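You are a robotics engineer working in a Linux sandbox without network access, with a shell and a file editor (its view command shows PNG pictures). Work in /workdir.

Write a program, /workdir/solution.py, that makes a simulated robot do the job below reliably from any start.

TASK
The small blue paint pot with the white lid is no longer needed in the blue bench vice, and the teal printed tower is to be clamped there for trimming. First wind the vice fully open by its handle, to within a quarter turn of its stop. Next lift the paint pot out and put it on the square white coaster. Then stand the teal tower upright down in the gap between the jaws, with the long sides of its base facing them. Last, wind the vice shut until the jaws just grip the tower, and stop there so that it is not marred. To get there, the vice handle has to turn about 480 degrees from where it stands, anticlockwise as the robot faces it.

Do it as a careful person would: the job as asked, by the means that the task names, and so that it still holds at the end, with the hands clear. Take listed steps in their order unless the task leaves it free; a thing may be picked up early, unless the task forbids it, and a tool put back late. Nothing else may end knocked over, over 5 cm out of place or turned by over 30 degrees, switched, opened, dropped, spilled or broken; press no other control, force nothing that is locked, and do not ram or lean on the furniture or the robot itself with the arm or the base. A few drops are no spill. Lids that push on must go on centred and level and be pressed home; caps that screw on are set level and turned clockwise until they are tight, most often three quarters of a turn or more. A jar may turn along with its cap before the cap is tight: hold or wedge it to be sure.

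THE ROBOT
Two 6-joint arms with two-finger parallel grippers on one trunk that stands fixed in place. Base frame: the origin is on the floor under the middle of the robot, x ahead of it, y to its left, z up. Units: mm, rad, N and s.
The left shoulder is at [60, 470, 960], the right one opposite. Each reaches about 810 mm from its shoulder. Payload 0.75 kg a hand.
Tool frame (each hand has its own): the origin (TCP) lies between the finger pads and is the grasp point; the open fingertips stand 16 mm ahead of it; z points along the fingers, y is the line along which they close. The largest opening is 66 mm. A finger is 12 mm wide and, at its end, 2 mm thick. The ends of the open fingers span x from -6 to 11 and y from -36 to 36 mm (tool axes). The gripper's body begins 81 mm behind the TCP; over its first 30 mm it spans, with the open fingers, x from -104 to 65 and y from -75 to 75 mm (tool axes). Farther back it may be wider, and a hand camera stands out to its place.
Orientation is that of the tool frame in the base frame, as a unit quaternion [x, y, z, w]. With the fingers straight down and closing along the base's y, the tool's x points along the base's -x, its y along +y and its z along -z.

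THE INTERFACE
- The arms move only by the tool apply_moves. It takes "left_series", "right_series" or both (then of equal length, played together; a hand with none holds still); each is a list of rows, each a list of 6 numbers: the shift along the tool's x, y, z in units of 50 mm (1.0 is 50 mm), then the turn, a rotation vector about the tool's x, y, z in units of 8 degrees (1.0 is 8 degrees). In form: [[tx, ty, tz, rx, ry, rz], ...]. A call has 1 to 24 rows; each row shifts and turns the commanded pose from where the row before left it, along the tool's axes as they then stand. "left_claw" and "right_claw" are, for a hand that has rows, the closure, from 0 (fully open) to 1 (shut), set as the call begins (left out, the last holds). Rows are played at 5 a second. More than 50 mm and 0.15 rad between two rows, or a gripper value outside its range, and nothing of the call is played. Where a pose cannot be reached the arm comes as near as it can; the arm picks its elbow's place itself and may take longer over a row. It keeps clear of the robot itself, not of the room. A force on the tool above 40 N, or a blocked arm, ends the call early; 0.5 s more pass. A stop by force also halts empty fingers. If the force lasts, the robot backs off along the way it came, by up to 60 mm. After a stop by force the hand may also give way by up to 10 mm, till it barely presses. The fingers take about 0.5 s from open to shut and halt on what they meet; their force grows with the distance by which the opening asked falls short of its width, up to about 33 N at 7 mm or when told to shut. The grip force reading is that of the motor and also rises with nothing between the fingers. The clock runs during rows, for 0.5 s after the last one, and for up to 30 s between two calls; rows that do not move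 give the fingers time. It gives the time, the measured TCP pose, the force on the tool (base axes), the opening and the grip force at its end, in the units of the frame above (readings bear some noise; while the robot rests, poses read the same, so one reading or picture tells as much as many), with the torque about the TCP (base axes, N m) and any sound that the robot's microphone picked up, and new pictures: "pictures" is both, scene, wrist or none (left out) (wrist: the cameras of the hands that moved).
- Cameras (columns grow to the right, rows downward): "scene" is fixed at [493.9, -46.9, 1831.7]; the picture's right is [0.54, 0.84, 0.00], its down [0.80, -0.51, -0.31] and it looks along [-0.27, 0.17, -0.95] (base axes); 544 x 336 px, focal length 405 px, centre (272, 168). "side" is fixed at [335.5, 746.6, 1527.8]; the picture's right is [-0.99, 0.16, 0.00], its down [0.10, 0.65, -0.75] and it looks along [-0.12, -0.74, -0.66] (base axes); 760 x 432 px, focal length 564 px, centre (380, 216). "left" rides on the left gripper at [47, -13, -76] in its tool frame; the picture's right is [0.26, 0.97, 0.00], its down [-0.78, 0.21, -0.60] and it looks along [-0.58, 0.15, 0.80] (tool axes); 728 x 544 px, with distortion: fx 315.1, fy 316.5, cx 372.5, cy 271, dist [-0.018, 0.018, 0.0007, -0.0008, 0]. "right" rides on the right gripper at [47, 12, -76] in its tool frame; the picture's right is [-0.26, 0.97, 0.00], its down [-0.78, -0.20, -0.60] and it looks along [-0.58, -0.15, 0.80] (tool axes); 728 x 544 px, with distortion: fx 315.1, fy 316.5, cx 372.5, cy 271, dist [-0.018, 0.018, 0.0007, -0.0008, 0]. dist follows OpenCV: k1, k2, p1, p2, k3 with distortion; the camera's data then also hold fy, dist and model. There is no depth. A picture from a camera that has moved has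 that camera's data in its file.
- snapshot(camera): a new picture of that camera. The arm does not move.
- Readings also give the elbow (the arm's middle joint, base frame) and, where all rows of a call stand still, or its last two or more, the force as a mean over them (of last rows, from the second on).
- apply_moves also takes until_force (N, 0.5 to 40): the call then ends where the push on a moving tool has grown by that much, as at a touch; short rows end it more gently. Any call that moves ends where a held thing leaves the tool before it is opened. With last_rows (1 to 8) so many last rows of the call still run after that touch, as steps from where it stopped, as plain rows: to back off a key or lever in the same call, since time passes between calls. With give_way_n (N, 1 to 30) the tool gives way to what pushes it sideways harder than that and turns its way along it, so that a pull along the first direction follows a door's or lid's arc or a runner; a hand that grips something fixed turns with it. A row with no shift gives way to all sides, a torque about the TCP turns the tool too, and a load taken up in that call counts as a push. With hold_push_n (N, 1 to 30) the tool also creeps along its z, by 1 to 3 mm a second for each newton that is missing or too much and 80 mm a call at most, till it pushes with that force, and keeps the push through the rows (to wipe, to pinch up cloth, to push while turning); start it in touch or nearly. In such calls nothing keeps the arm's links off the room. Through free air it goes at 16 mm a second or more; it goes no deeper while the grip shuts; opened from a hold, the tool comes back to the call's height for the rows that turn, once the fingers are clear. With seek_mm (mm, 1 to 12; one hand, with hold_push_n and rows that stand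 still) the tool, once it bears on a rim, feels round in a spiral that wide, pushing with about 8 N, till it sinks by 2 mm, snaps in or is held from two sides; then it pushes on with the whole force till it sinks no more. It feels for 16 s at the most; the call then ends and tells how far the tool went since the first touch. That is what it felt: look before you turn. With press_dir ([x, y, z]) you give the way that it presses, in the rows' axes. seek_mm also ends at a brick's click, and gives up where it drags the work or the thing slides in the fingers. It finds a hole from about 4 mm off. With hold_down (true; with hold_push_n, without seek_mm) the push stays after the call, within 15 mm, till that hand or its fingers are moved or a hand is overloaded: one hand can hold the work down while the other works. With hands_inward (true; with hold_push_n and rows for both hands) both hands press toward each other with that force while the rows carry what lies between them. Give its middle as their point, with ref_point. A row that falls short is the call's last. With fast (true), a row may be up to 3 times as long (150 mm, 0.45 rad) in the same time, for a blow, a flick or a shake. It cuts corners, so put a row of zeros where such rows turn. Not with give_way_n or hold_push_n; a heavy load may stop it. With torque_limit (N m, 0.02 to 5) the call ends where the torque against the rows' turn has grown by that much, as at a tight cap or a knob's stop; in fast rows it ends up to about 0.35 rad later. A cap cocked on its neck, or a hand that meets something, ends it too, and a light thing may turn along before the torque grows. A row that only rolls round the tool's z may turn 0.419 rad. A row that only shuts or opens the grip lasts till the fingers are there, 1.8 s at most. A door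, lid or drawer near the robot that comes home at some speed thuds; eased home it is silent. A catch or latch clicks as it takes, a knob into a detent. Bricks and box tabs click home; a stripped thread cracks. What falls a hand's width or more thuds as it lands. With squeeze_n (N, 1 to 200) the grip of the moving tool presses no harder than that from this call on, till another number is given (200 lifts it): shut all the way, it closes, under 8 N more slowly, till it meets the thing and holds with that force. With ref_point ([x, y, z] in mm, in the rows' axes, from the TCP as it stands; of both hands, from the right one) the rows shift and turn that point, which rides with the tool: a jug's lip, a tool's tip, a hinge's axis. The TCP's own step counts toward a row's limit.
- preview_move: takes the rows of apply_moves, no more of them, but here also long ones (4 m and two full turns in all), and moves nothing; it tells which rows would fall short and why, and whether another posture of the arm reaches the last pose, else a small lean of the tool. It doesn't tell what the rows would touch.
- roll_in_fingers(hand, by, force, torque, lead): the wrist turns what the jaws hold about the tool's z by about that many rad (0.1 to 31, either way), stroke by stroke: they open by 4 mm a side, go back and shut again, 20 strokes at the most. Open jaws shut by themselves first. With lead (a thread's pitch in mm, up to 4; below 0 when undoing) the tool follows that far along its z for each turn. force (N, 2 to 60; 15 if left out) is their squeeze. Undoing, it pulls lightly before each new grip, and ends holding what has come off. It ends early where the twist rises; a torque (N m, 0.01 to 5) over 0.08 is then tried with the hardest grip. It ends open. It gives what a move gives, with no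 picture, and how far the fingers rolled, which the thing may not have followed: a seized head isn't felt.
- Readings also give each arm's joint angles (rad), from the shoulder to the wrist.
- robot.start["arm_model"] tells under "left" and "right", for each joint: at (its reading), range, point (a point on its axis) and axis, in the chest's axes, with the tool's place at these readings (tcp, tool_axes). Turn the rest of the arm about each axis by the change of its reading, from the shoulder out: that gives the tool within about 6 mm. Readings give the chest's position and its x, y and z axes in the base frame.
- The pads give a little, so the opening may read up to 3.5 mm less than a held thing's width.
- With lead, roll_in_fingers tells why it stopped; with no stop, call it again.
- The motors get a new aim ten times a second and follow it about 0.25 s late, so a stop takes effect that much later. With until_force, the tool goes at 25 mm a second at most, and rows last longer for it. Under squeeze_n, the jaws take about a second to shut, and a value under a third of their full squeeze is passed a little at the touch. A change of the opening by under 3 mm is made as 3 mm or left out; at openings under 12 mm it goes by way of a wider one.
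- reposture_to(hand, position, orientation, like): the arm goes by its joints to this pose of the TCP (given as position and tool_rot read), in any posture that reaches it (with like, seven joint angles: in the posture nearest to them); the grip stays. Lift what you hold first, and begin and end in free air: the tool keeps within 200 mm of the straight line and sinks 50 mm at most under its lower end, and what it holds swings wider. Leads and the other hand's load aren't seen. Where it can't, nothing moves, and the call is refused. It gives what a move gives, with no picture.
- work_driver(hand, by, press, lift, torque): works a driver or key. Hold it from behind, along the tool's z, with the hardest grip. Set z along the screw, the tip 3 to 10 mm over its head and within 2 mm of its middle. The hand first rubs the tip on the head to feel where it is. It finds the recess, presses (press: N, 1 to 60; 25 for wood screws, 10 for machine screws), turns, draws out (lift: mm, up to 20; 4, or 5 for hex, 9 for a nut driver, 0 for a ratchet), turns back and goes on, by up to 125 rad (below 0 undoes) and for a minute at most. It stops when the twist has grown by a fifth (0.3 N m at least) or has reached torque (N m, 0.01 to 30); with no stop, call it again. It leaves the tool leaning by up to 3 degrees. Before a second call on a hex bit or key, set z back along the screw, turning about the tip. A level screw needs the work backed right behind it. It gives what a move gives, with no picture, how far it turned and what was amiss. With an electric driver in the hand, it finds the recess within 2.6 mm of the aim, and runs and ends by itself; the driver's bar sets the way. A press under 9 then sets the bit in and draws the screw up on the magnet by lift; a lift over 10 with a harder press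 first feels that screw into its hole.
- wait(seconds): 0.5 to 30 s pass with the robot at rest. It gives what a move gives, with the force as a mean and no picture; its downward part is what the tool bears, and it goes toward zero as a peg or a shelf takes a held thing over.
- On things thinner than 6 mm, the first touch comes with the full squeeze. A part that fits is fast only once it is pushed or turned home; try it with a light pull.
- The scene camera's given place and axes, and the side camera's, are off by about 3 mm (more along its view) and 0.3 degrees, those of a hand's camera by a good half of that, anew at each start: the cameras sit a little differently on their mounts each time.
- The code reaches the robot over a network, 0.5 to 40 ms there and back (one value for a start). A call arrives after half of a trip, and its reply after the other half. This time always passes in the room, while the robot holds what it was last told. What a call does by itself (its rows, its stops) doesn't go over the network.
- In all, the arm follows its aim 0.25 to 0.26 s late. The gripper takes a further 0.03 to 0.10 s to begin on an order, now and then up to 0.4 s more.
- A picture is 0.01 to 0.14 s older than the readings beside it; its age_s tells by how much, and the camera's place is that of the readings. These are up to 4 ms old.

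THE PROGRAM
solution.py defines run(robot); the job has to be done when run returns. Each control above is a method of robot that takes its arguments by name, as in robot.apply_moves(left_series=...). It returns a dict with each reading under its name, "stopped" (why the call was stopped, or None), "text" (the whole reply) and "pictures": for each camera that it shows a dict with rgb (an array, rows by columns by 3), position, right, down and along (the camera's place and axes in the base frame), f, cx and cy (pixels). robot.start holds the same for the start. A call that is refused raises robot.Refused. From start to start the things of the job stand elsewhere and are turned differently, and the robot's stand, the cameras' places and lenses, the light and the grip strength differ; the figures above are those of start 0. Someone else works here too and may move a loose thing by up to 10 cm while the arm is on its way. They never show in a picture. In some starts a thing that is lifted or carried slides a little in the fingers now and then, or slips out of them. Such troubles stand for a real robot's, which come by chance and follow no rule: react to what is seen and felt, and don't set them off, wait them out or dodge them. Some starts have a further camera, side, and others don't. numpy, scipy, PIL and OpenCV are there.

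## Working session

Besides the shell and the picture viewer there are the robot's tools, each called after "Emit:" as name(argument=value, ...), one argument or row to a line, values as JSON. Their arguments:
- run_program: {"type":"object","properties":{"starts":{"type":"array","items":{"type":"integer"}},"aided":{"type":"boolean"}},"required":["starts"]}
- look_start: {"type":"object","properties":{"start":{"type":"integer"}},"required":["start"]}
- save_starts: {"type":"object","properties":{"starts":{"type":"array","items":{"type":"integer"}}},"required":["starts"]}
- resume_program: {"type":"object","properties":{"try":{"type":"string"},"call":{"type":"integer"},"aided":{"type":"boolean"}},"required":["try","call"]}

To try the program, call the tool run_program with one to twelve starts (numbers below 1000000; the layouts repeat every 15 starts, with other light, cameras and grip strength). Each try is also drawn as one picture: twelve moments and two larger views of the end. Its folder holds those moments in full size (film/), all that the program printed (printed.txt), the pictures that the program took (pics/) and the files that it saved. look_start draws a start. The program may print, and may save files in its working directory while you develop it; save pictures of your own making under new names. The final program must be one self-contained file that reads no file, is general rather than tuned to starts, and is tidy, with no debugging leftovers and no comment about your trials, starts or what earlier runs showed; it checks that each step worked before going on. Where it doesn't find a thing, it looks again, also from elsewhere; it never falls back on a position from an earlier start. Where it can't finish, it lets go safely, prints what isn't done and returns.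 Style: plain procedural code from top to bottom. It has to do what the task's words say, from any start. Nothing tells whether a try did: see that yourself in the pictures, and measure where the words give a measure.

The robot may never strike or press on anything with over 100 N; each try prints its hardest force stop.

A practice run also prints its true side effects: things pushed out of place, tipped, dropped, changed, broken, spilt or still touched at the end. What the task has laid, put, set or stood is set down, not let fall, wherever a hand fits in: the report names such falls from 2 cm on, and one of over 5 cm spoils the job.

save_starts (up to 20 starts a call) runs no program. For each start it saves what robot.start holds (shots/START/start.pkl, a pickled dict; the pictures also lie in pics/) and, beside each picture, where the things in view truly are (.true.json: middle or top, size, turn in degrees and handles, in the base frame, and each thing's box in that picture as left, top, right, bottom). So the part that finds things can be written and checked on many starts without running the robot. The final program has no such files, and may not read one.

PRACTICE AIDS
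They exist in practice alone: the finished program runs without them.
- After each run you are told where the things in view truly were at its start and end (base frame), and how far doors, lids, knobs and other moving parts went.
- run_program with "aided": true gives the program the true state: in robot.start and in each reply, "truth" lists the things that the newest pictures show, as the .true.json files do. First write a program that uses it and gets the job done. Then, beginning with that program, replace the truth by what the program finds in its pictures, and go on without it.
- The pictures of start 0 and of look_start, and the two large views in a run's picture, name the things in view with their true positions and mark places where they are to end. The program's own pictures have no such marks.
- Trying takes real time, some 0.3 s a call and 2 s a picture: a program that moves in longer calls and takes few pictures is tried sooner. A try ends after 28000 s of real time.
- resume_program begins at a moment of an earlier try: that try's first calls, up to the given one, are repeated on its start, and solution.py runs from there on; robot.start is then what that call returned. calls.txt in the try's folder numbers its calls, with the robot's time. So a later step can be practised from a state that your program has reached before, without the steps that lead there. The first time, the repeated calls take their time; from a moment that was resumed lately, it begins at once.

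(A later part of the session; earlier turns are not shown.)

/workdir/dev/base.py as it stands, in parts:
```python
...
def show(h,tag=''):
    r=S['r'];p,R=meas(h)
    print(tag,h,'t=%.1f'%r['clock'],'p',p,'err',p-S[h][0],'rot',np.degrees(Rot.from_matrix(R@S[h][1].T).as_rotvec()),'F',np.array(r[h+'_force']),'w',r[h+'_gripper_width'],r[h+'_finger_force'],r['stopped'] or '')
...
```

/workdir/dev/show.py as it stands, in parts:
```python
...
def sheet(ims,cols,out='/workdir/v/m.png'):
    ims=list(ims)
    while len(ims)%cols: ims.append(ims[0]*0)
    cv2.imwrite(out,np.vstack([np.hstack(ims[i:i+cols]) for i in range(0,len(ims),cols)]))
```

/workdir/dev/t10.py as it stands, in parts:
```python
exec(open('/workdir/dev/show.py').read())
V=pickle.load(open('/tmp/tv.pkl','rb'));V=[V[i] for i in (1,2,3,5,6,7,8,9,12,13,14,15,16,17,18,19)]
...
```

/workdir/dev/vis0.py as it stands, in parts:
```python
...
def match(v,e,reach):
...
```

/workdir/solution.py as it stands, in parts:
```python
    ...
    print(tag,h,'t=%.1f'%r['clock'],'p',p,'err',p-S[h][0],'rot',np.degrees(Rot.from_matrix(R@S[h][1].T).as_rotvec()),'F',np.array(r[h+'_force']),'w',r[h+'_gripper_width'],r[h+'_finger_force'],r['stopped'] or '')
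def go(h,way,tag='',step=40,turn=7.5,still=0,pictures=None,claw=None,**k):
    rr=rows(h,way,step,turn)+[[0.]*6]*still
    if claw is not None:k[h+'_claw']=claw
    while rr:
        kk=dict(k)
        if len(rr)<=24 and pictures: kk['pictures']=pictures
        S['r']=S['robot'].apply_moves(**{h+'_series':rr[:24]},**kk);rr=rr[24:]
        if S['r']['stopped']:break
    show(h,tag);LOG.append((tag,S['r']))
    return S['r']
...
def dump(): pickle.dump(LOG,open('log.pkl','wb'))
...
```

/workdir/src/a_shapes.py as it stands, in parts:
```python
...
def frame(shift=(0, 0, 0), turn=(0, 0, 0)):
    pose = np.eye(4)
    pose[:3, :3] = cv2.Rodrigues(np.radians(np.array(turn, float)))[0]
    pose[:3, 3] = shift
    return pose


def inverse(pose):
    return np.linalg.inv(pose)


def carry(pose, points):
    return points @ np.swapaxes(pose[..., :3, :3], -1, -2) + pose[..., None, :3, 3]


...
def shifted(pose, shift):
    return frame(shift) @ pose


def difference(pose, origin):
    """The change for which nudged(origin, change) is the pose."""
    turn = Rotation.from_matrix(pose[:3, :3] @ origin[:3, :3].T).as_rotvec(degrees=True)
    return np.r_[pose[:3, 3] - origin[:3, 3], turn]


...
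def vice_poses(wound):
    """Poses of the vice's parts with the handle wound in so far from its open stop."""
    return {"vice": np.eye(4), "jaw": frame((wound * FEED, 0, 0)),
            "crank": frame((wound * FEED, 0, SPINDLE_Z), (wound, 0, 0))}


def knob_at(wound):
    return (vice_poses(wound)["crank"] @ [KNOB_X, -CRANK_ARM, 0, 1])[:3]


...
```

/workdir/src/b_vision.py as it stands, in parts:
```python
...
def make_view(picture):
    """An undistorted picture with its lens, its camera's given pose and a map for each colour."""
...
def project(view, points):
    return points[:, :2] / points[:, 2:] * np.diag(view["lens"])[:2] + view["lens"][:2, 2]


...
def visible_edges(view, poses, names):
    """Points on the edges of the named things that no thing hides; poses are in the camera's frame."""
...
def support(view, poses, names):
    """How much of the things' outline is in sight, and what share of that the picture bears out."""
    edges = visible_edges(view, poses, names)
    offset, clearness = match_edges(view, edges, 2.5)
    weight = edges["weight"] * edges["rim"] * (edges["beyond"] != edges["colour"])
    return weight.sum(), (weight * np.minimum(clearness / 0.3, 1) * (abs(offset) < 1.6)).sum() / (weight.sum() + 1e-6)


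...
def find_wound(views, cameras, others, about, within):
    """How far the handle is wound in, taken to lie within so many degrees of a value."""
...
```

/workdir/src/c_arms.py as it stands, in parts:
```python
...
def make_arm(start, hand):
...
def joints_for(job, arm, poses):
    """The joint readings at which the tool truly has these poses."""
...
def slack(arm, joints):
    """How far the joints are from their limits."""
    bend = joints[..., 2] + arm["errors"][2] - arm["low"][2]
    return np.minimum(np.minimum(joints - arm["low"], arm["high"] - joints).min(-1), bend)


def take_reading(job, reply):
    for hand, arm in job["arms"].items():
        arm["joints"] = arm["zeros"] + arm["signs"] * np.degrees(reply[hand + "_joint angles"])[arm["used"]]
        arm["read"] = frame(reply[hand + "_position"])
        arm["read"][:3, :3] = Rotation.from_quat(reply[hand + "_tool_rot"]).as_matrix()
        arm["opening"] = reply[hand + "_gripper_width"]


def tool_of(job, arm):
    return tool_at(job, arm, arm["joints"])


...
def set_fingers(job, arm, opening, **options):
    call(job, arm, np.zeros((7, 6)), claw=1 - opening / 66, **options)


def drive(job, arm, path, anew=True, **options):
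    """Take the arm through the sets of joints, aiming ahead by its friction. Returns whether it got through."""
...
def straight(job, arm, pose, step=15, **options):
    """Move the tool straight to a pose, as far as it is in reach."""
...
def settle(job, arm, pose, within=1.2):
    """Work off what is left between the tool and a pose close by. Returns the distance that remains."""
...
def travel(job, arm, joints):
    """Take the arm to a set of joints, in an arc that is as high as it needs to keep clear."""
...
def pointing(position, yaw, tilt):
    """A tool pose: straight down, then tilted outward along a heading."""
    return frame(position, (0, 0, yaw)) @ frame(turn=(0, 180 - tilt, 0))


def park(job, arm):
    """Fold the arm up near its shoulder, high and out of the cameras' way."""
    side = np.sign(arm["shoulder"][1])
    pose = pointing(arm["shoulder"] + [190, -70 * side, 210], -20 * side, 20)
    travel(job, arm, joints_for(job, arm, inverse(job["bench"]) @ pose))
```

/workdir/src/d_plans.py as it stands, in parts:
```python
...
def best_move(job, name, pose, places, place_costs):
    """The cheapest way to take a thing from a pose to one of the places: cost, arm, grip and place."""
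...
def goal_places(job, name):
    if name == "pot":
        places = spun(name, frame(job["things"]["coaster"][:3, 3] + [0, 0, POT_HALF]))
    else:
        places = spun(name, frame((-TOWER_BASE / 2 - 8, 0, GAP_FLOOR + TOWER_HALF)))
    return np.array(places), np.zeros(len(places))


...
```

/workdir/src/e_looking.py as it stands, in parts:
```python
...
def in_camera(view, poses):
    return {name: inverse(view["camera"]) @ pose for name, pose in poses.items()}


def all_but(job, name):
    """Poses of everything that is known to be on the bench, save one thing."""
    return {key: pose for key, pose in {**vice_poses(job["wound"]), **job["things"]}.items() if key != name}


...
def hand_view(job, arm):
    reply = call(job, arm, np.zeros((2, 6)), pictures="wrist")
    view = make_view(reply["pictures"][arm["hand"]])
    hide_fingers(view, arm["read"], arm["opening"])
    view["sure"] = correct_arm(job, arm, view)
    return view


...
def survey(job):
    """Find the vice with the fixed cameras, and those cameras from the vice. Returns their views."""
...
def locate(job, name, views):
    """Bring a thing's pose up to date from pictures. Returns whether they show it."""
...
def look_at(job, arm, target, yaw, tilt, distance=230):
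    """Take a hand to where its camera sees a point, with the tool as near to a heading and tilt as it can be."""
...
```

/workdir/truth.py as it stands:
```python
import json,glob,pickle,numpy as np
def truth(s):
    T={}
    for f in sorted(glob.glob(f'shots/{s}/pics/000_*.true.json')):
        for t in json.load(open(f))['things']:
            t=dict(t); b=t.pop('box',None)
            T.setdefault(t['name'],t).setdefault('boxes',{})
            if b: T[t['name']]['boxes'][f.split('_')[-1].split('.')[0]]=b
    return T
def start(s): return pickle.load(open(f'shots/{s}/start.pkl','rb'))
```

```bash
cd /workdir; cat > src/f_crank.py <<'EOF'


# ---------------------------------------------------------------- the handle

def at_knob(wound):
    """The tool's pose for holding the knob: the fingers cross it at a slant, their tips clear of the crank."""
    return pointing(knob_at(wound) + [-8, 0, -4], 0, 55)


def crank_arm(job):
    circle = np.array([at_knob(wound) for wound in range(0, 360, 30)])
    return max(job["arms"].values(), key=lambda arm: min(slack(arm, joints_for(job, arm, circle)).min(), 25)
               - abs(arm["shoulder"][1] - job["bench"][1, 3]) / 50)


def read_handle(job, views, within):
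    """Bring the handle's turn up to date from pictures. Returns whether they show it."""
    wound, backing = find_wound(views, [view["camera"] for view in views], job["things"], job["wound"], within)
    note("crank", "", views[0], in_camera(views[0], vice_poses(wound)), "wound %.1f backing %.0f" % (wound, backing))
    if backing > 12:
        job["wound"] = wound
    return backing > 12


def take_knob(job, arm):
    travel(job, arm, joints_for(job, arm, at_knob(job["wound"]) @ frame((0, 0, -STAND_OFF))))
    read_handle(job, [hand_view(job, arm)], 15)
    straight(job, arm, at_knob(job["wound"]) @ frame((0, 0, -35)), claw=0.3)
    straight(job, arm, at_knob(job["wound"]), 8)
    settle(job, arm, at_knob(job["wound"]))
    set_fingers(job, arm, 0, squeeze_n=15)
    note("knob", arm["opening"], difference(tool_of(job, arm), at_knob(job["wound"])))
    return 8 < arm["opening"] < 22


def turn_knob(job, arm, to, step=10):
    """Wind with the knob in the fingers. Returns whether it got there."""
    while abs(to - job["wound"]) > 0.1:
        end = job["wound"] + np.clip(to - job["wound"], -6 * step, 6 * step)
        turns = np.linspace(job["wound"], end, int(np.ceil(abs(end - job["wound"]) / step)) + 1)[1:]
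        through = drive(job, arm, joints_for(job, arm, np.array([at_knob(wound) for wound in turns])), anew=False)
        _, y, z = tool_of(job, arm)[:3, 3] - [0, 0, SPINDLE_Z - 4]
        behind = (end - np.degrees(np.arctan2(-z, -y)) + 180) % 360 - 180
        note("turn", "%.0f behind %.1f r %.1f" % (end, behind, np.hypot(y, z)), arm["opening"], job["reply"][arm["hand"] + "_force"])
        job["wound"] = end
        if not through or arm["opening"] < 6 or abs(behind) > 30:
            job["wound"] = end - behind
            return False
    return True


def let_go_knob(job, arm):
    set_fingers(job, arm, 46)
    straight(job, arm, tool_of(job, arm) @ frame((0, 0, -STAND_OFF)))
    set_fingers(job, arm, 66)
EOF
cat > src/g_carry.py <<'EOF'


# ---------------------------------------------------------------- carrying

def width_in(name, grip):
    """How wide a thing is between the fingers."""
    return np.ptp(carry(grip, SHAPES[name][0]["corners"])[:, 1])


def check_grip(job, arm, view):
    """Whether the hand still has its load. Finds how far that has slid or swung between the fingers."""
    name, grip = arm["held"], arm["grip"]
    if abs(arm["opening"] - width_in(name, grip) + 2) > 7:
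        return False
    to_camera = inverse(view["given"]) @ arm["read"] @ frame(-arm["errors"][6:9])
    others = in_camera(view, all_but(job, name))
    fits = []
    for swing in (0, -15, 15, -35, 35):
        def place(x, _):
            return {**others, name: to_camera @ frame(x[:3], x[3:]) @ grip}

        x, _ = fit([view], (name,), place, [0, 0, 0, 0, swing, 0], [8, 1.5, 8, 1.5, 15, 1.5], (24, 16, 10, 7, 5, 3, 2.5))
        seen, share = support(view, place(x, view), (name,))
        fits.append((share * min(1, seen / 40), x))
        note("held", name, view, {name: place(x, view)[name]}, "seen %.0f share %.2f" % (seen, share), x, arm["opening"])
        if fits[-1][0] > 0.75:
            break
    share, x = max(fits, key=lambda f: f[0])
    if share > 0.5:
        arm["grip"] = frame(x[:3], x[3:]) @ grip
    return True


def has_moved(pose, before):
    change = difference(pose, before)
    return np.linalg.norm(change[:3]) > 15 or np.linalg.norm(change[3:]) > 20


def pick_up(job, arm, name, grip):
    """Take a thing with this grip and lift it. Returns whether the hand has it."""
    planned = job["things"][name]
    travel(job, arm, joints_for(job, arm, planned @ grip @ frame((0, 0, -STAND_OFF))))
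    for back in (30, 0):
        if not locate(job, name, [hand_view(job, arm)]) or has_moved(job["things"][name], planned):
            return False
        straight(job, arm, job["things"][name] @ grip @ frame((0, 0, -back)), 8)
    settle(job, arm, job["things"][name] @ grip)
    set_fingers(job, arm, 0, squeeze_n=20)
    arm["held"], arm["grip"] = name, inverse(tool_of(job, arm)) @ job["things"].pop(name)
    arm["grip"][1, 3] = 0
    note("gripped", name, arm["opening"], difference(arm["grip"], inverse(grip)))
    straight(job, arm, shifted(tool_of(job, arm), (0, 0, LIFT)), 10)
    return check_grip(job, arm, hand_view(job, arm))


def put_down(job, arm, place):
    name = arm["held"]
    travel(job, arm, joints_for(job, arm, shifted(place @ inverse(arm["grip"]), (0, 0, LIFT))))
    for height in (LIFT, 15):
        tool = shifted(place @ inverse(arm["grip"]), (0, 0, height))
        straight(job, arm, tool, 8)
        settle(job, arm, tool)
        if not check_grip(job, arm, hand_view(job, arm)):
            return False
    straight(job, arm, shifted(place @ inverse(arm["grip"]), (0, 0, 4)), 4)
    settle(job, arm, shifted(place @ inverse(arm["grip"]), (0, 0, 4)))
    straight(job, arm, shifted(place @ inverse(arm["grip"]), (0, 0, -4)), 2)
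    note("down", difference(tool_of(job, arm) @ arm["grip"], place), job["reply"][arm["hand"] + "_force"])
    job["things"][name], arm["held"] = place, None
    set_fingers(job, arm, 66)
    straight(job, arm, tool_of(job, arm) @ frame((0, 0, -STAND_OFF)), 8)
    return locate(job, name, [hand_view(job, arm)])
EOF
python3 - <<'EOF'
def sub(f,a,b):
    s=open(f).read();assert s.count(a)==1,(f,a,s.count(a));open(f,'w').write(s.replace(a,b))
sub('src/c_arms.py','def take_reading(job, reply):\n','def take_reading(job, reply):\n    job["reply"] = reply\n')
EOF
cat > dev/tail.py <<'EOF'


# ---- dev only
import pickle, time, base64
np.set_printoptions(precision=1, suppress=True, linewidth=220)
DEV = dict(ims=[], job=None, n=0)
def _draw(v, poses, names, text, size=300):
    e = visible_edges(v, poses, names) if poses else dict(pixel=np.zeros((0, 2)), rim=[])
    if len(e['pixel']):
        lo, hi = e['pixel'].min(0), e['pixel'].max(0); c = (lo + hi) / 2; w = max(60, int((hi - lo).max() * 1.15 + 30))
    else: c = np.array(v['rgb'].shape[1::-1]) / 2; w = v['rgb'].shape[1]
    s = size / w; M = np.array([[s, 0, size / 2 - s * c[0]], [0, s, size / 2 - s * c[1]]])
    im = (255 * (v['rgb'] / 255.) ** .75).astype(np.uint8); im[v['hidden'] > 0, 0] //= 2
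    im = cv2.warpAffine(im, M, (size, size), flags=cv2.INTER_CUBIC if s > 1 else cv2.INTER_AREA)
    for u, r in zip(e['pixel'], e['rim']):
        cv2.circle(im, tuple(((M[:, :2] @ u + M[:, 2]) * 8).astype(int)), 6, (255, 0, 0) if r else (0, 255, 0), -1, cv2.LINE_AA, 3)
    cv2.putText(im, text, (3, 14), 0, .45, (255, 255, 0), 1)
    return im[..., ::-1]
def note(name, *a):
    job = DEV['job']; t = job['reply']['clock'] if job and 'reply' in job else 0
    if len(a) > 2 and isinstance(a[1], dict) and 'rgb' in a[1]:
        tag, view, poses = a[:3]; a = (tag,) + a[3:]
        names = [n for n in poses if (n in ('vice', 'jaw') if name == 'vice' else n == 'crank' if name == 'crank' else True)]
        try: cv2.imwrite('n%03d.jpg' % DEV['n'], _draw(view, poses, names, '%d %s %s' % (DEV['n'], name, ' '.join(x for x in a if isinstance(x, str)))))
        except Exception as e: a += (repr(e),)
        name = '#%d %s' % (DEV['n'], name); DEV['n'] += 1
    with open('log.txt', 'a') as f: print('%6.1f' % t, name, *[round(x, 1) if isinstance(x, float) else x for x in a], file=f)
def checkpoint(job, tag):
    job['robot'].wait(seconds=0.5)
    pickle.dump({k: v for k, v in job.items() if k not in ('robot', 'reply')}, open(tag + '.pkl', 'wb'))
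    note('checkpoint', tag)
def restore(robot, data):
    job = pickle.loads(base64.b64decode(data)); job['robot'] = robot; DEV['job'] = job
    take_reading(job, robot.start); return job
def tr(job, tag=''):
    out = {}
    for c in job['cameras']:
        for t in job['robot'].snapshot(camera=c).get('truth') or []: out[t['name']] = t
    s = []
    for k, t in out.items():
        if k.split()[-1] in ('handle', 'jaw'): s.append('%s %.2f' % (k.split()[-1], t['now']))
        if k.split()[-1] in ('pot', 'tower', 'coaster'): s.append('%s %s tilt %s yaw %s' % (k.split()[-1], t['centre'], t['tilt'], t['yaw']))
    note('TRUTH', tag, ' | '.join(s))
_call = call
def call(job, arm, rows, claw=None, **options):
    r = _call(job, arm, rows, claw, **options)
    if r['stopped'] or 'reach' in r['text'] or 'sound' in r['text'] or 'short' in r['text']: note('STOP', arm['hand'], r['stopped'], '|', r['text'][:260].replace('\n', ' '), [l for l in r['text'].split('\n') if 'sound' in l])
    return r
def begin(robot):
    start = robot.start
    job = dict(robot=robot, arms={hand: make_arm(start, hand) for hand in HANDS}, wound=TO_OPEN, things={},
               cameras={name: None for name in start["pictures"] if name not in HANDS})
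    DEV['job'] = job
    take_reading(job, start)
    job["mounts"] = {hand: inverse(job["arms"][hand]["read"]) @ make_view(start["pictures"][hand])["given"] for hand in HANDS}
    return job
EOF
cat > build.py <<'EOF'
import sys,glob,base64,re
src=''.join(open(f).read() for f in sorted(glob.glob('src/[a-y]_*.py')))
if sys.argv[1]=='final':
    out=''.join(l for l in src.splitlines(True) if not re.match(r'\s*(note|checkpoint|tr)\(',l))
else:
    out=src+open('dev/tail.py').read()
    if len(sys.argv)>2: out+='\nSTATE=%r\n'%base64.b64encode(open(sys.argv[2],'rb').read())
    if sys.argv[1]!='dev': out+='\n'+open(sys.argv[1]).read()
open('solution.py','w').write(out);compile(out,'s','exec');print(out.count('\n'),'lines')
EOF
cat > dev/x1.py <<'EOF'
def run(robot):
    job=begin(robot)
    job['bench']=frame((3000,0,0))
    for arm in job['arms'].values(): park(job,arm)
    views=survey(job);note('bench',difference(job['bench'],np.eye(4)))
    for name in('pot','tower','coaster'): locate(job,name,views)
    read_handle(job,views,60)
    arm=crank_arm(job);side=np.sign(arm['shoulder'][1])
    look_at(job,arm,[-10,0,70],-50*side,20)
    look_at(job,arm,[-70,0,60],0,45)
    take_knob(job,arm);tr(job)
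    turn_knob(job,arm,10);tr(job)
    let_go_knob(job,arm)
    v=look_at(job,arm,[-70,0,60],0,45);read_handle(job,[v],40);tr(job)
    checkpoint(job,'open')
    for name in('pot','tower'):
        c,a,g,p=best_move(job,name,job['things'][name],*goal_places(job,name));note('plan',c,a['hand'],g[:3,3])
        if a is not arm: park(job,arm);arm=a;side=np.sign(arm['shoulder'][1]);look_at(job,arm,[-10,0,70],-50*side,20);look_at(job,arm,[-70,0,60],0,45)
        ok=pick_up(job,arm,name,g);tr(job,ok)
        if not ok: return
        ok=put_down(job,arm,p);tr(job,ok)
        checkpoint(job,name)
EOF
python3 build.py dev/x1.py
```

```text
1158 lines
```

Emit:
run_program(
  starts=[11],
  aided=true,
)

```text
start 11: the program ran to its end; ended at 169 s after 112 calls; force stops 1, the hardest at 40 N; side effects: none; picture: runs/007_start11/film.png
truly, at the start (base frame, mm): vice handle middle [218.0, 77.0, 907.0], turned to 480.0 degrees (shut 0.0, open 2400.0); settled paint pot middle [340.0, 75.0, 994.0], turned -179.0 degrees; blank coaster middle [380.0, 260.0, 863.0], turned -180.0 degrees; stringy test tower middle [380.0, -140.0, 899.0], turned -90.0 degrees; bench vice jaw gap top [325.0, 70.0, 928.0], turned -90.0 degrees; vice jaw middle [319.0, 70.0, 928.0], slid to 8.0 (shut 0.0, open 40.0); tarnished brass gear middle [350.0, -330.0, 867.0], turned -180.0 degrees; polishing tumbler power switch middle [498.0, -285.0, 910.0], turned to -0.0 degrees (shut 0.0, open 44.0); extrusion offcut middle [550.0, 0.0, 870.0], turned -180.0 degrees; wall hook middle [559.0, -130.0, 868.0], turned -106.0 degrees; pencil middle [540.0, 290.0, 864.0], turned -50.0 degrees; polishing tumbler timer dial middle [505.0, -338.0, 911.0], turned to 0.0 degrees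 (shut 0.0, open 120.0); rough wood offcut middle [380.0, 500.0, 877.0], turned -180.0 degrees
truly, at the end (base frame, mm): vice handle middle [212.0, 75.0, 906.0], turned to 110.7 degrees (shut 0.0, open 2400.0); settled paint pot middle [383.0, 260.0, 897.0], turned -163.0 degrees; blank coaster middle [380.0, 260.0, 863.0], turned -180.0 degrees; stringy test tower middle [334.0, 68.0, 967.0], turned -90.0 degrees; bench vice jaw gap top [325.0, 70.0, 928.0], turned -90.0 degrees; vice jaw middle [313.0, 70.0, 928.0], slid to 1.8 (shut 0.0, open 40.0); extrusion offcut middle [550.0, 0.0, 870.0], turned -180.0 degrees; rough wood offcut middle [380.0, 500.0, 877.0], turned -180.0 degrees; wall hook middle [559.0, -130.0, 868.0], turned -106.0 degrees; pencil middle [540.0, 290.0, 864.0], turned -50.0 degrees; polishing tumbler power switch middle [498.0, -285.0, 910.0], turned to -0.0 degrees (shut 0.0, open 44.0); tarnished brass gear middle [350.0, -330.0, 867.0], turned -180.0 degrees
truly, parts that move: vice handle turns from 0 (shut) to 2400 (open) degrees: 480 at the start, 110.7 to 480.8 on the way, 110.7 at the end; vice jaw slides from 0 (shut) to 40 (open) mm: 8 at the start, 1.8 to 8 on the way, 1.8 at the end; polishing tumbler power switch turns from 0 (shut) to 44 (open) degrees: -0 at the start, -0 to -0 on the way, -0 at the end; polishing tumbler timer dial turns from 0 (shut) to 120 (open) degrees: 0 at the start, 0 to 0 on the way, 0 at the end; polishing tumbler start button slides from 0 (shut) to 4 (open) mm: -0 at the start, -0 to -0 on the way, -0 at the end; polishing tumbler lid turns from 0 (shut) to 100 (open) degrees: -0 at the start, -0 to -0 on the way, -0 at the end; drill bench second drawer slides from 0 (shut) to 340 (open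) mm: 0 at the start, 0 to 0 on the way, 0 at the end; drill bench third drawer slides from 0 (shut) to 340 (open) mm: 0 at the start, 0 to 0 on the way, 0 at the end
```

```bash
cd /workdir; cat > sheet.py <<'EOF'
import sys,glob,cv2,numpy as np
d=sys.argv[1];fs=sorted(glob.glob(f'runs/{d}*/n*.jpg'))
if len(sys.argv)>2:
    keep=set()
    for a in sys.argv[2:]:
        lo,_,hi=a.partition('-');keep|=set(range(int(lo),int(hi or lo)+1))
    fs=[f for f in fs if int(f[-7:-4]) in keep]
ims=[cv2.imread(f) for f in fs];c=min(len(ims),6)
while len(ims)%c: ims.append(ims[0]*0)
cv2.imwrite('v/m.png',np.vstack([np.hstack(ims[i:i+c]) for i in range(0,len(ims),c)]))
EOF
cut -c1-230 runs/007_start11/log.txt; python3 sheet.py 007
```

```text
   5.6 bench [344.6  72.3 857.3   0.    0.    0.1]
   5.6 #0 pot search [ -4.5   4.7 132.6]
   5.6 #1 tower search [  33.9 -209.9   39. ]
   5.6 #2 coaster search [ 35.1 190.5   6. ]
   5.6 #3 crank  wound 480.2 backing 76
  12.2 #4 vice left seen 430 share 0.93 [-6.1  1.1 -0.7 -2.1 -0.8 -3.5] reach 70
  17.5 #5 vice left seen 312 share 0.84 [-3.5 -2.6 -2.1  1.5  0.7 -0.1] reach 18
  20.6 #6 vice left seen 186 share 0.90 [-0.6  0.7 -0.2  0.2  0.1  0.1] reach 8
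  20.6 #7 crank  wound 480.1 backing 114
  30.6 knob 14.7 [-0.  -0.3 -0.2  0.3 -0.  -0.9]
  30.6 TRUTH  handle 480.80 | pot [340.0, 75.0, 994.0] tilt 74 yaw -179.0 | coaster [380.0, 260.0, 863.0] tilt 0 yaw -180.0 | tower [380.0, -140.0, 899.0] tilt 0 yaw -90.0 | jaw 8.00
  32.4 turn 420 behind -3.2 r 61.4 14.7 [3.1, 16.3, -0.2]
  34.1 turn 360 behind -9.9 r 60.5 15.2 [2.0, -1.4, -13.1]
  35.8 turn 300 behind -1.4 r 58.2 14.3 [-0.2, -21.5, -5.9]
  37.6 turn 240 behind -2.2 r 58.1 14.5 [0.3, -21.2, -6.4]
  39.3 turn 180 behind -6.1 r 58.2 14.1 [-1.8, -5.0, 8.2]
  41.6 turn 120 behind -4.3 r 70.6 11.9 [-2.8, 28.7, -2.1]
  42.9 STOP left stopped in row 4 (left hand): the force on the tool passed its limit at 40 N (the readings are from after the stop) (hand on the robot's body); the commanded pose is now the measured one | clock: 42.9 left_positio
  42.9 turn 60 behind -47.6 r 71.1 12.3 [-2.9, -15.1, -1.1]
  42.9 TRUTH  handle 110.70 | pot [334.0, 74.0, 991.0] tilt 55 yaw -175.0 | coaster [380.0, 260.0, 863.0] tilt 0 yaw -180.0 | tower [380.0, -140.0, 899.0] tilt 0 yaw -90.0 | jaw 1.80
  52.7 #8 vice left seen 342 share 0.86 [ 0.2  0.  -0.8  0.1 -0.1  0.2] reach 8
  52.7 #9 crank  wound 111.6 backing 78
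  52.7 TRUTH  handle 110.70 | pot [334.0, 74.0, 991.0] tilt 55 yaw -175.0 | coaster [380.0, 260.0, 863.0] tilt 0 yaw -180.0 | tower [380.0, -140.0, 899.0] tilt 0 yaw -90.0 | jaw 1.80
  52.7 checkpoint open
  52.7 plan 4.8 left [-3.   0.  24.5]
  59.2 #10 vice left seen 406 share 0.92 [ 2.  -0.  -0.5 -0.1 -0.2  0. ] reach 15
  59.2 #11 pot  seen 136 share 0.99 [ -7.   -0.7  -1.9   0.4 -15.3  -0.6]
  63.6 #12 vice left seen 240 share 0.70 [-0.8 -0.4  0.4 -0.1  0.   0.1] reach 13
  63.6 #13 pot  seen 150 share 0.72 [-0.4  0.  -0.8 -0.1  0.1  0.1]
  68.6 gripped pot 37.4 [ 0.7  0.  -2.2  0.  -0.   0.1]
  72.1 #14 vice left seen 71 share 0.66 [ 0.1 -0.1  0.2 -0.1 -0.1 -0. ] reach 14
  72.1 #15 held pot seen 113 share 0.76 [ 0.   0.6  1.4  0.   1.1 -0. ] 37.4
  72.1 TRUTH True handle 110.70 | pot [334.0, 75.0, 1050.0] tilt 56 yaw -174.0 | coaster [380.0, 260.0, 863.0] tilt 0 yaw -180.0 | tower [380.0, -140.0, 899.0] tilt 0 yaw -90.0 | jaw 1.80
  78.6 #16 held pot seen 95 share 0.59 [ 0.7  0.5 -1.2 -0.1 -4.7 -0.2] 37.0
  78.6 #17 held pot seen 94 share 0.60 [ 0.8  0.5 -1.2 -0.1 -4.6 -0.1] 37.0
  78.6 #18 held pot seen 111 share 0.31 [-3.9  0.4 -1.1 -0.1 -0.7  0.2] 37.0
  78.6 #19 held pot seen 116 share 0.25 [ 2.6  0.2  1.4  0.  -6.1  0. ] 37.0
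  78.6 #20 held pot seen 123 share 0.17 [-5.5  0.8 -1.7  0.  22.6  1.4] 37.0
  86.8 #21 held pot seen 96 share 0.61 [-0.2 -0.2  0.5  0.   0.   0.1] 37.2
  86.8 #22 held pot seen 96 share 0.61 [-0.2 -0.2  0.4  0.  -0.   0.1] 37.2
  86.8 #23 held pot seen 116 share 0.30 [-4.9 -0.1 -1.  -0.   2.   0.1] 37.2
  86.8 #24 held pot seen 112 share 0.20 [ 5.7 -0.7  4.5 -0.  -7.5  0.1] 37.2
  86.8 #25 held pot seen 120 share 0.15 [-9.7  0.  -1.6 -0.1 11.   0.6] 37.2
  90.5 down [ 0.5 -0.1 -0.4 -0.1 -0.3 -0.2] [-0.2, -1.7, 7.4]
  96.9 #26 pot  seen 131 share 0.57 [ 2.3  0.  -1.7  0.   0.3  0. ]
  96.9 #27 pot search False
  96.9 TRUTH False handle 110.70 | pot [383.0, 260.0, 897.0] tilt 0 yaw -163.0 | coaster [380.0, 260.0, 863.0] tilt 0 yaw -180.0 | tower [380.0, -140.0, 899.0] tilt 0 yaw -90.0 | jaw 1.80
  96.9 checkpoint pot
  96.9 plan 2.6 right [ 0.  0. 29.]
 110.1 #28 vice right seen 533 share 0.87 [-2.2 -1.1 -0.6  1.1  1.5  0.6] reach 70
 114.7 #29 vice right seen 259 share 0.87 [ 0.8  1.9 -0.5 -0.4  0.1 -0.3] reach 14
 119.3 #30 vice right seen 106 share 0.72 [ 0.2 -0.3 -0.2 -0.1 -0.  -0.2] reach 70
 119.3 #31 tower  seen 156 share 0.49 [-3.9  0.5 -0.1 -0.3 -0.1 -0.3]
 119.3 #32 tower search [  25.7 -209.6   39.6]
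 122.5 #33 vice right seen 80 share 0.78 [-0.2 -0.  -0.2 -0.   0.   0. ] reach 70
 122.5 #34 tower  seen 130 share 0.83 [ 1.8  0.3 -0.4 -0.1  0.  -1.2]
 131.0 gripped tower 40.9 [ 0.   0.   1.4  0.2 -0.1  0.6]
 134.5 #35 held tower seen 100 share 0.73 [ 0.4 -0.3  0.6 -0.2 -0.  -0. ] 40.9
 134.5 #36 held tower seen 102 share 0.74 [ 0.5 -0.2  0.2 -0.1 -1.6 -0. ] 40.9
 134.5 #37 held tower seen 100 share 0.75 [ 0.3 -0.3  0.6 -0.2  0.  -0. ] 40.9
 134.5 #38 held tower seen 147 share 0.08 [ -1.9  -0.2   1.3   0.2 -31.6  -0.2] 40.9
 134.5 #39 held tower seen 100 share 0.73 [ 0.3 -0.3  0.6 -0.2  0.1 -0. ] 40.9
 134.5 TRUTH True handle 110.70 | pot [383.0, 260.0, 897.0] tilt 0 yaw -163.0 | coaster [380.0, 260.0, 863.0] tilt 0 yaw -180.0 | tower [379.0, -140.0, 960.0] tilt 0 yaw -90.0 | jaw 1.80
 146.4 #40 vice right seen 61 share 0.78 [-0.1  0.4  0.1  0.2 -0.  -0. ] reach 36
 146.4 #41 held tower seen 106 share 0.73 [ 1.9  0.4  1.6  0.2 -0.4 -0.3] 40.9
 146.4 #42 held tower seen 142 share 0.19 [-0.3  0.7  3.6 -0.1 -7.6 -0. ] 40.9
 146.4 #43 held tower seen 108 share 0.69 [ 1.6  0.3  2.4  0.2  1.5 -0.2] 40.9
 146.4 #44 held tower seen 154 share 0.07 [ -3.3  -0.1   2.7   0.1 -30.9  -0.4] 40.9
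 146.4 #45 held tower seen 108 share 0.69 [ 1.6  0.3  2.4  0.2  1.5 -0.2] 40.9
 154.8 #46 vice right seen 200 share 0.65 [ 0.4  0.5 -0.2 -0.  -0.1 -0. ] reach 18
 154.8 #47 held tower seen 75 share 0.75 [ 0.1  0.2  0.5  0.   2.9 -0. ] 40.9
 161.2 down [-0.4 -1.  -0.7  0.2 -0.  -0.1] [0.5, 22.4, 3.6]
 167.6 #48 vice right seen 232 share 0.77 [-0.2 -0.1 -0.6 -0.2  0.   0. ] reach 13
 167.6 #49 tower  seen 73 share 0.90 [-0.7 -2.   0.5 -0.7  0.  -1.1]
 167.6 TRUTH True handle 110.70 | pot [383.0, 260.0, 897.0] tilt 0 yaw -163.0 | coaster [380.0, 260.0, 863.0] tilt 0 yaw -180.0 | tower [334.0, 68.0, 967.0] tilt 0 yaw -90.0 | jaw 1.80
 167.6 checkpoint tower
```

View /workdir/runs/007_start11/film.png

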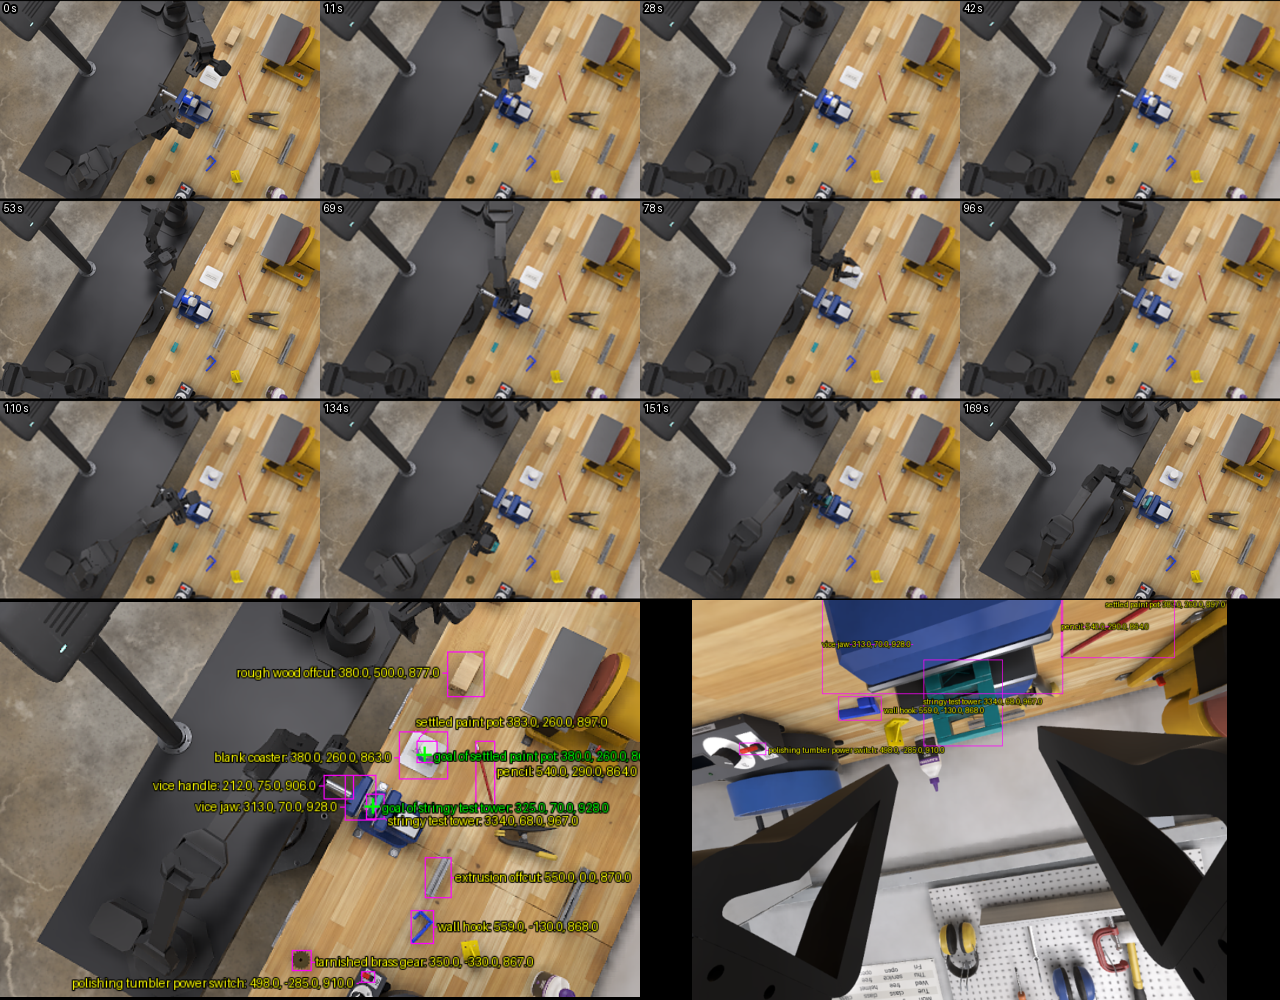

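```bash
cd /workdir; python3 sheet.py 007 6 7 11 13 15 16 21 26 31 32 34 35 41 47 48 49 33 40; tail -5 runs/007_start11/calls.txt
```

```text
108 166.6 s apply_moves
109 167.6 s apply_moves
110 167.8 s snapshot
111 167.8 s snapshot
112 168.9 s wait
```

View /workdir/v/m.png

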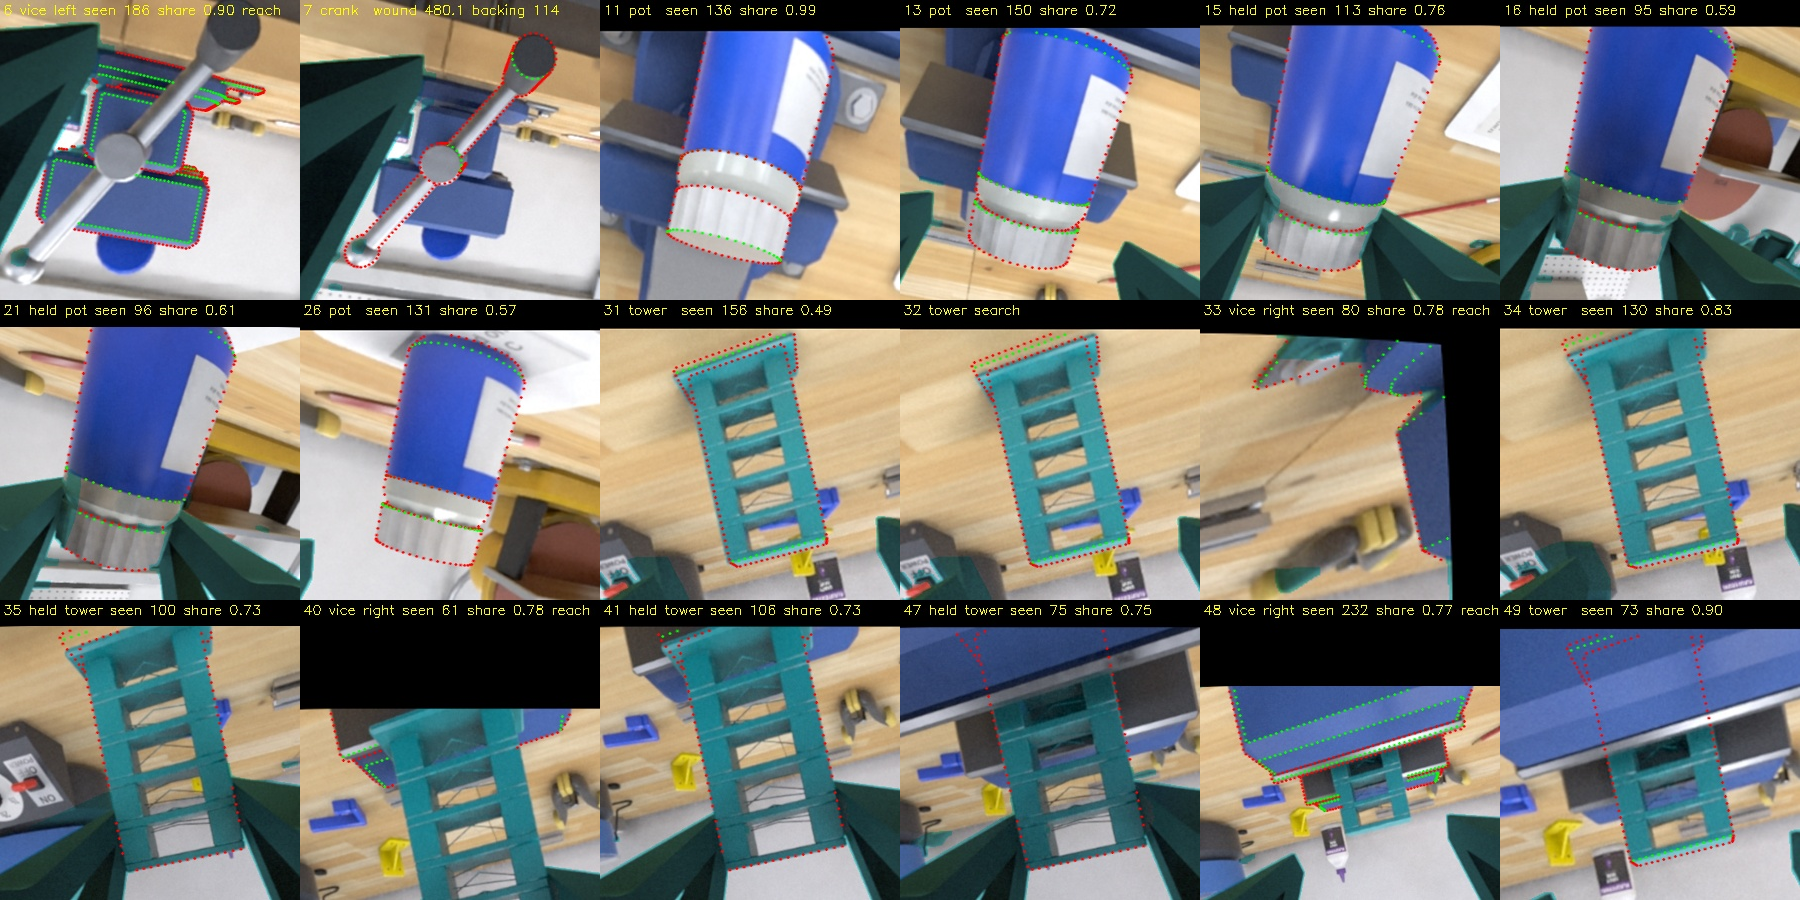

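```bash
cd /workdir; cat > dev/x2.py <<'EOF'
def run(robot):
    job=restore(robot,STATE);L,R=job['arms']['left'],job['arms']['right'];out=[]
    def shot(tag,arm):
        v=hand_view(job,arm);out.append((tag,v['rgb'],v['lens'],v['camera'],v['hidden'],tool_of(job,L),tool_of(job,R)))
    for yaw,tilt in((90,50),(60,30),(20,20)):
        look_at(job,R,[-12,0,110],yaw,tilt,170);shot('tower',R)
    t=pointing([-120,-40,230],0,50)
    travel(job,R,joints_for(job,R,t));settle(job,R,t)
    look_at(job,L,[-120-60,-40,230+60],-90,70,260);shot('hand',L)
    look_at(job,L,[-120-60,-40,230+60],-100,55,260);shot('hand',L)
    park(job,R)
    for yaw,tilt in((-90,50),(-50,30)):
        look_at(job,L,[-12,0,110],yaw,tilt,170);shot('tower',L)
    pickle.dump(out,open('shots.pkl','wb'))
EOF
python3 build.py dev/x2.py runs/007_start11/tower.pkl
```

```text
1152 lines
```

Emit:
resume_program(
  try="007_start11",
  call=112,
  aided=true,
)

```text
start 11: the program ran to its end; ended at 220 s after 28 calls; force stops 1, the hardest at 40 N; side effects: none; picture: runs/008_start11/film.png
truly, at the start (base frame, mm): vice handle middle [218.0, 77.0, 907.0], turned to 480.0 degrees (shut 0.0, open 2400.0); settled paint pot middle [340.0, 75.0, 994.0], turned -179.0 degrees; blank coaster middle [380.0, 260.0, 863.0], turned -180.0 degrees; stringy test tower middle [380.0, -140.0, 899.0], turned -90.0 degrees; bench vice jaw gap top [325.0, 70.0, 928.0], turned -90.0 degrees; vice jaw middle [319.0, 70.0, 928.0], slid to 8.0 (shut 0.0, open 40.0); tarnished brass gear middle [350.0, -330.0, 867.0], turned -180.0 degrees; polishing tumbler power switch middle [498.0, -285.0, 910.0], turned to -0.0 degrees (shut 0.0, open 44.0); extrusion offcut middle [550.0,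 0.0, 870.0], turned -180.0 degrees; wall hook middle [559.0, -130.0, 868.0], turned -106.0 degrees; pencil middle [540.0, 290.0, 864.0], turned -50.0 degrees; polishing tumbler timer dial middle [505.0, -338.0, 911.0], turned to 0.0 degrees (shut 0.0, open 120.0); rough wood offcut middle [380.0, 500.0, 877.0], turned -180.0 degrees
truly, at the end (base frame, mm): vice handle middle [212.0, 75.0, 906.0], turned to 110.7 degrees (shut 0.0, open 2400.0); settled paint pot middle [383.0, 260.0, 897.0], turned -163.0 degrees; blank coaster middle [380.0, 260.0, 863.0], turned -180.0 degrees; stringy test tower middle [334.0, 68.0, 967.0], turned -90.0 degrees; bench vice jaw gap top [325.0, 70.0, 928.0], turned -90.0 degrees; vice jaw middle [313.0, 70.0, 928.0], slid to 1.8 (shut 0.0, open 40.0); sanding block middle [340.0, -510.0, 875.0], turned -180.0 degrees; tarnished brass gear middle [350.0, -330.0, 867.0], turned -180.0 degrees; extrusion offcut middle [550.0, 0.0, 870.0], turned -180.0 degrees; pencil middle [540.0, 290.0, 864.0], turned -50.0 degrees; unpainted vase middle [380.0, -630.0, 925.0], turned -180.0 degrees; polishing tumbler timer dial middle [505.0, -338.0, 911.0], turned to 0.0 degrees (shut 0.0, open 120.0); polishing tumbler start button middle [509.0, -459.0, 907.0], slid to -0.0 (shut 0.0, open 4.0); polishing tumbler power switch middle [498.0, -285.0, 910.0], turned to -0.0 degrees (shut 0.0, open 44.0); polishing tumbler lid middle [636.0, -370.0, 1006.0], turned to -0.0 degrees (shut 0.0, open 100.0); wall hook middle [559.0, -130.0, 868.0], turned -106.0 degrees
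truly, parts that move: vice handle turns from 0 (shut) to 2400 (open) degrees: 480 at the start, 110.7 to 480.8 on the way, 110.7 at the end; vice jaw slides from 0 (shut) to 40 (open) mm: 8 at the start, 1.8 to 8 on the way, 1.8 at the end; polishing tumbler power switch turns from 0 (shut) to 44 (open) degrees: -0 at the start, -0 to -0 on the way, -0 at the end; polishing tumbler timer dial turns from 0 (shut) to 120 (open) degrees: 0 at the start, 0 to 0 on the way, 0 at the end; polishing tumbler start button slides from 0 (shut) to 4 (open) mm: -0 at the start, -0 to -0 on the way, -0 at the end; polishing tumbler lid turns from 0 (shut) to 100 (open) degrees: -0 at the start, -0 to -0 on the way, -0 at the end; drill bench second drawer slides from 0 (shut) to 340 (open) mm: 0 at the start, 0 to 0 on the way, 0 at the end; drill bench third drawer slides from 0 (shut) to 340 (open) mm: 0 at the start, 0 to 0 on the way, 0 at the end
```

```bash
cd /workdir; cut -c1-200 runs/008_start11/log.txt; cat > dev/t11.py <<'EOF'
exec(open('/workdir/dev/show.py').read())
S=pickle.load(open('runs/008_start11/shots.pkl','rb'));ims=[]
for tag,rgb,lens,cam,hid,tl,tr in S:
    if tag!='hand':continue
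    v=dict(lens=lens);im=(255*(rgb/255.)**.5).astype(np.uint8)[...,::-1].copy();s=2.2
    c=project(v,carry(inverse(cam)@tr,np.array([[-20,0,-80.]])))[0];M=np.array([[s,0,450-s*c[0]],[0,s,450-s*c[1]]])
    im=cv2.warpAffine(im,M,(900,900),flags=cv2.INTER_CUBIC)
    def P(p):return (project(v,carry(inverse(cam)@tr,np.array(p,float)))*s+M[:,2]).round().astype(int)
    for x in range(-120,81,20):
        for z in range(-200,21,20):
            u=P([[x,25,z]])[0];cv2.circle(im,tuple(map(int,u)),2,(0,255,255) if x and z else (0,0,255),-1)
            if x%40==0 and z%40==0:cv2.putText(im,'%d,%d'%(x,z),tuple(map(int,u+3)),0,.35,(0,255,0),1)
    ims.append(im)
sheet(ims,2)
EOF
python3 dev/t11.py
```

```text
 176.6 #0 vice right seen 416 share 0.87 [ 0.8 -0.3  1.1  0.1  0.2 -0.3] reach 17
 177.8 #1 vice right seen 418 share 0.88 [ 0.1 -0.4 -0.4 -0.1  0.1 -0. ] reach 11
 182.2 #2 vice right seen 449 share 0.85 [-0.1 -0.  -0.1  0.1  0.1  0.2] reach 10
 183.4 #3 vice right seen 452 share 0.84 [ 0.7 -0.3  0.3  0.1  0.  -0. ] reach 9
 186.3 #4 vice right seen 487 share 0.92 [ 0.1  0.2  0.   0.  -0.1  0.1] reach 9
 187.5 #5 vice right seen 485 share 0.92 [-0.   0.1  0.1  0.  -0.1  0.1] reach 9
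 212.4 #6 vice left seen 441 share 0.89 [ 0.5 -0.4  0.1 -0.1 -0.3 -0.1] reach 20
 213.6 #7 vice left seen 445 share 0.88 [ 0.1  0.1 -0.4  0.   0.1  0. ] reach 10
 218.7 #8 vice left seen 444 share 0.91 [-0.3  0.3  0.6 -0.1  0.   0. ] reach 11
 219.9 #9 vice left seen 443 share 0.89 [-0.2  0.2  0.6 -0.1 -0.  -0.1] reach 9
```

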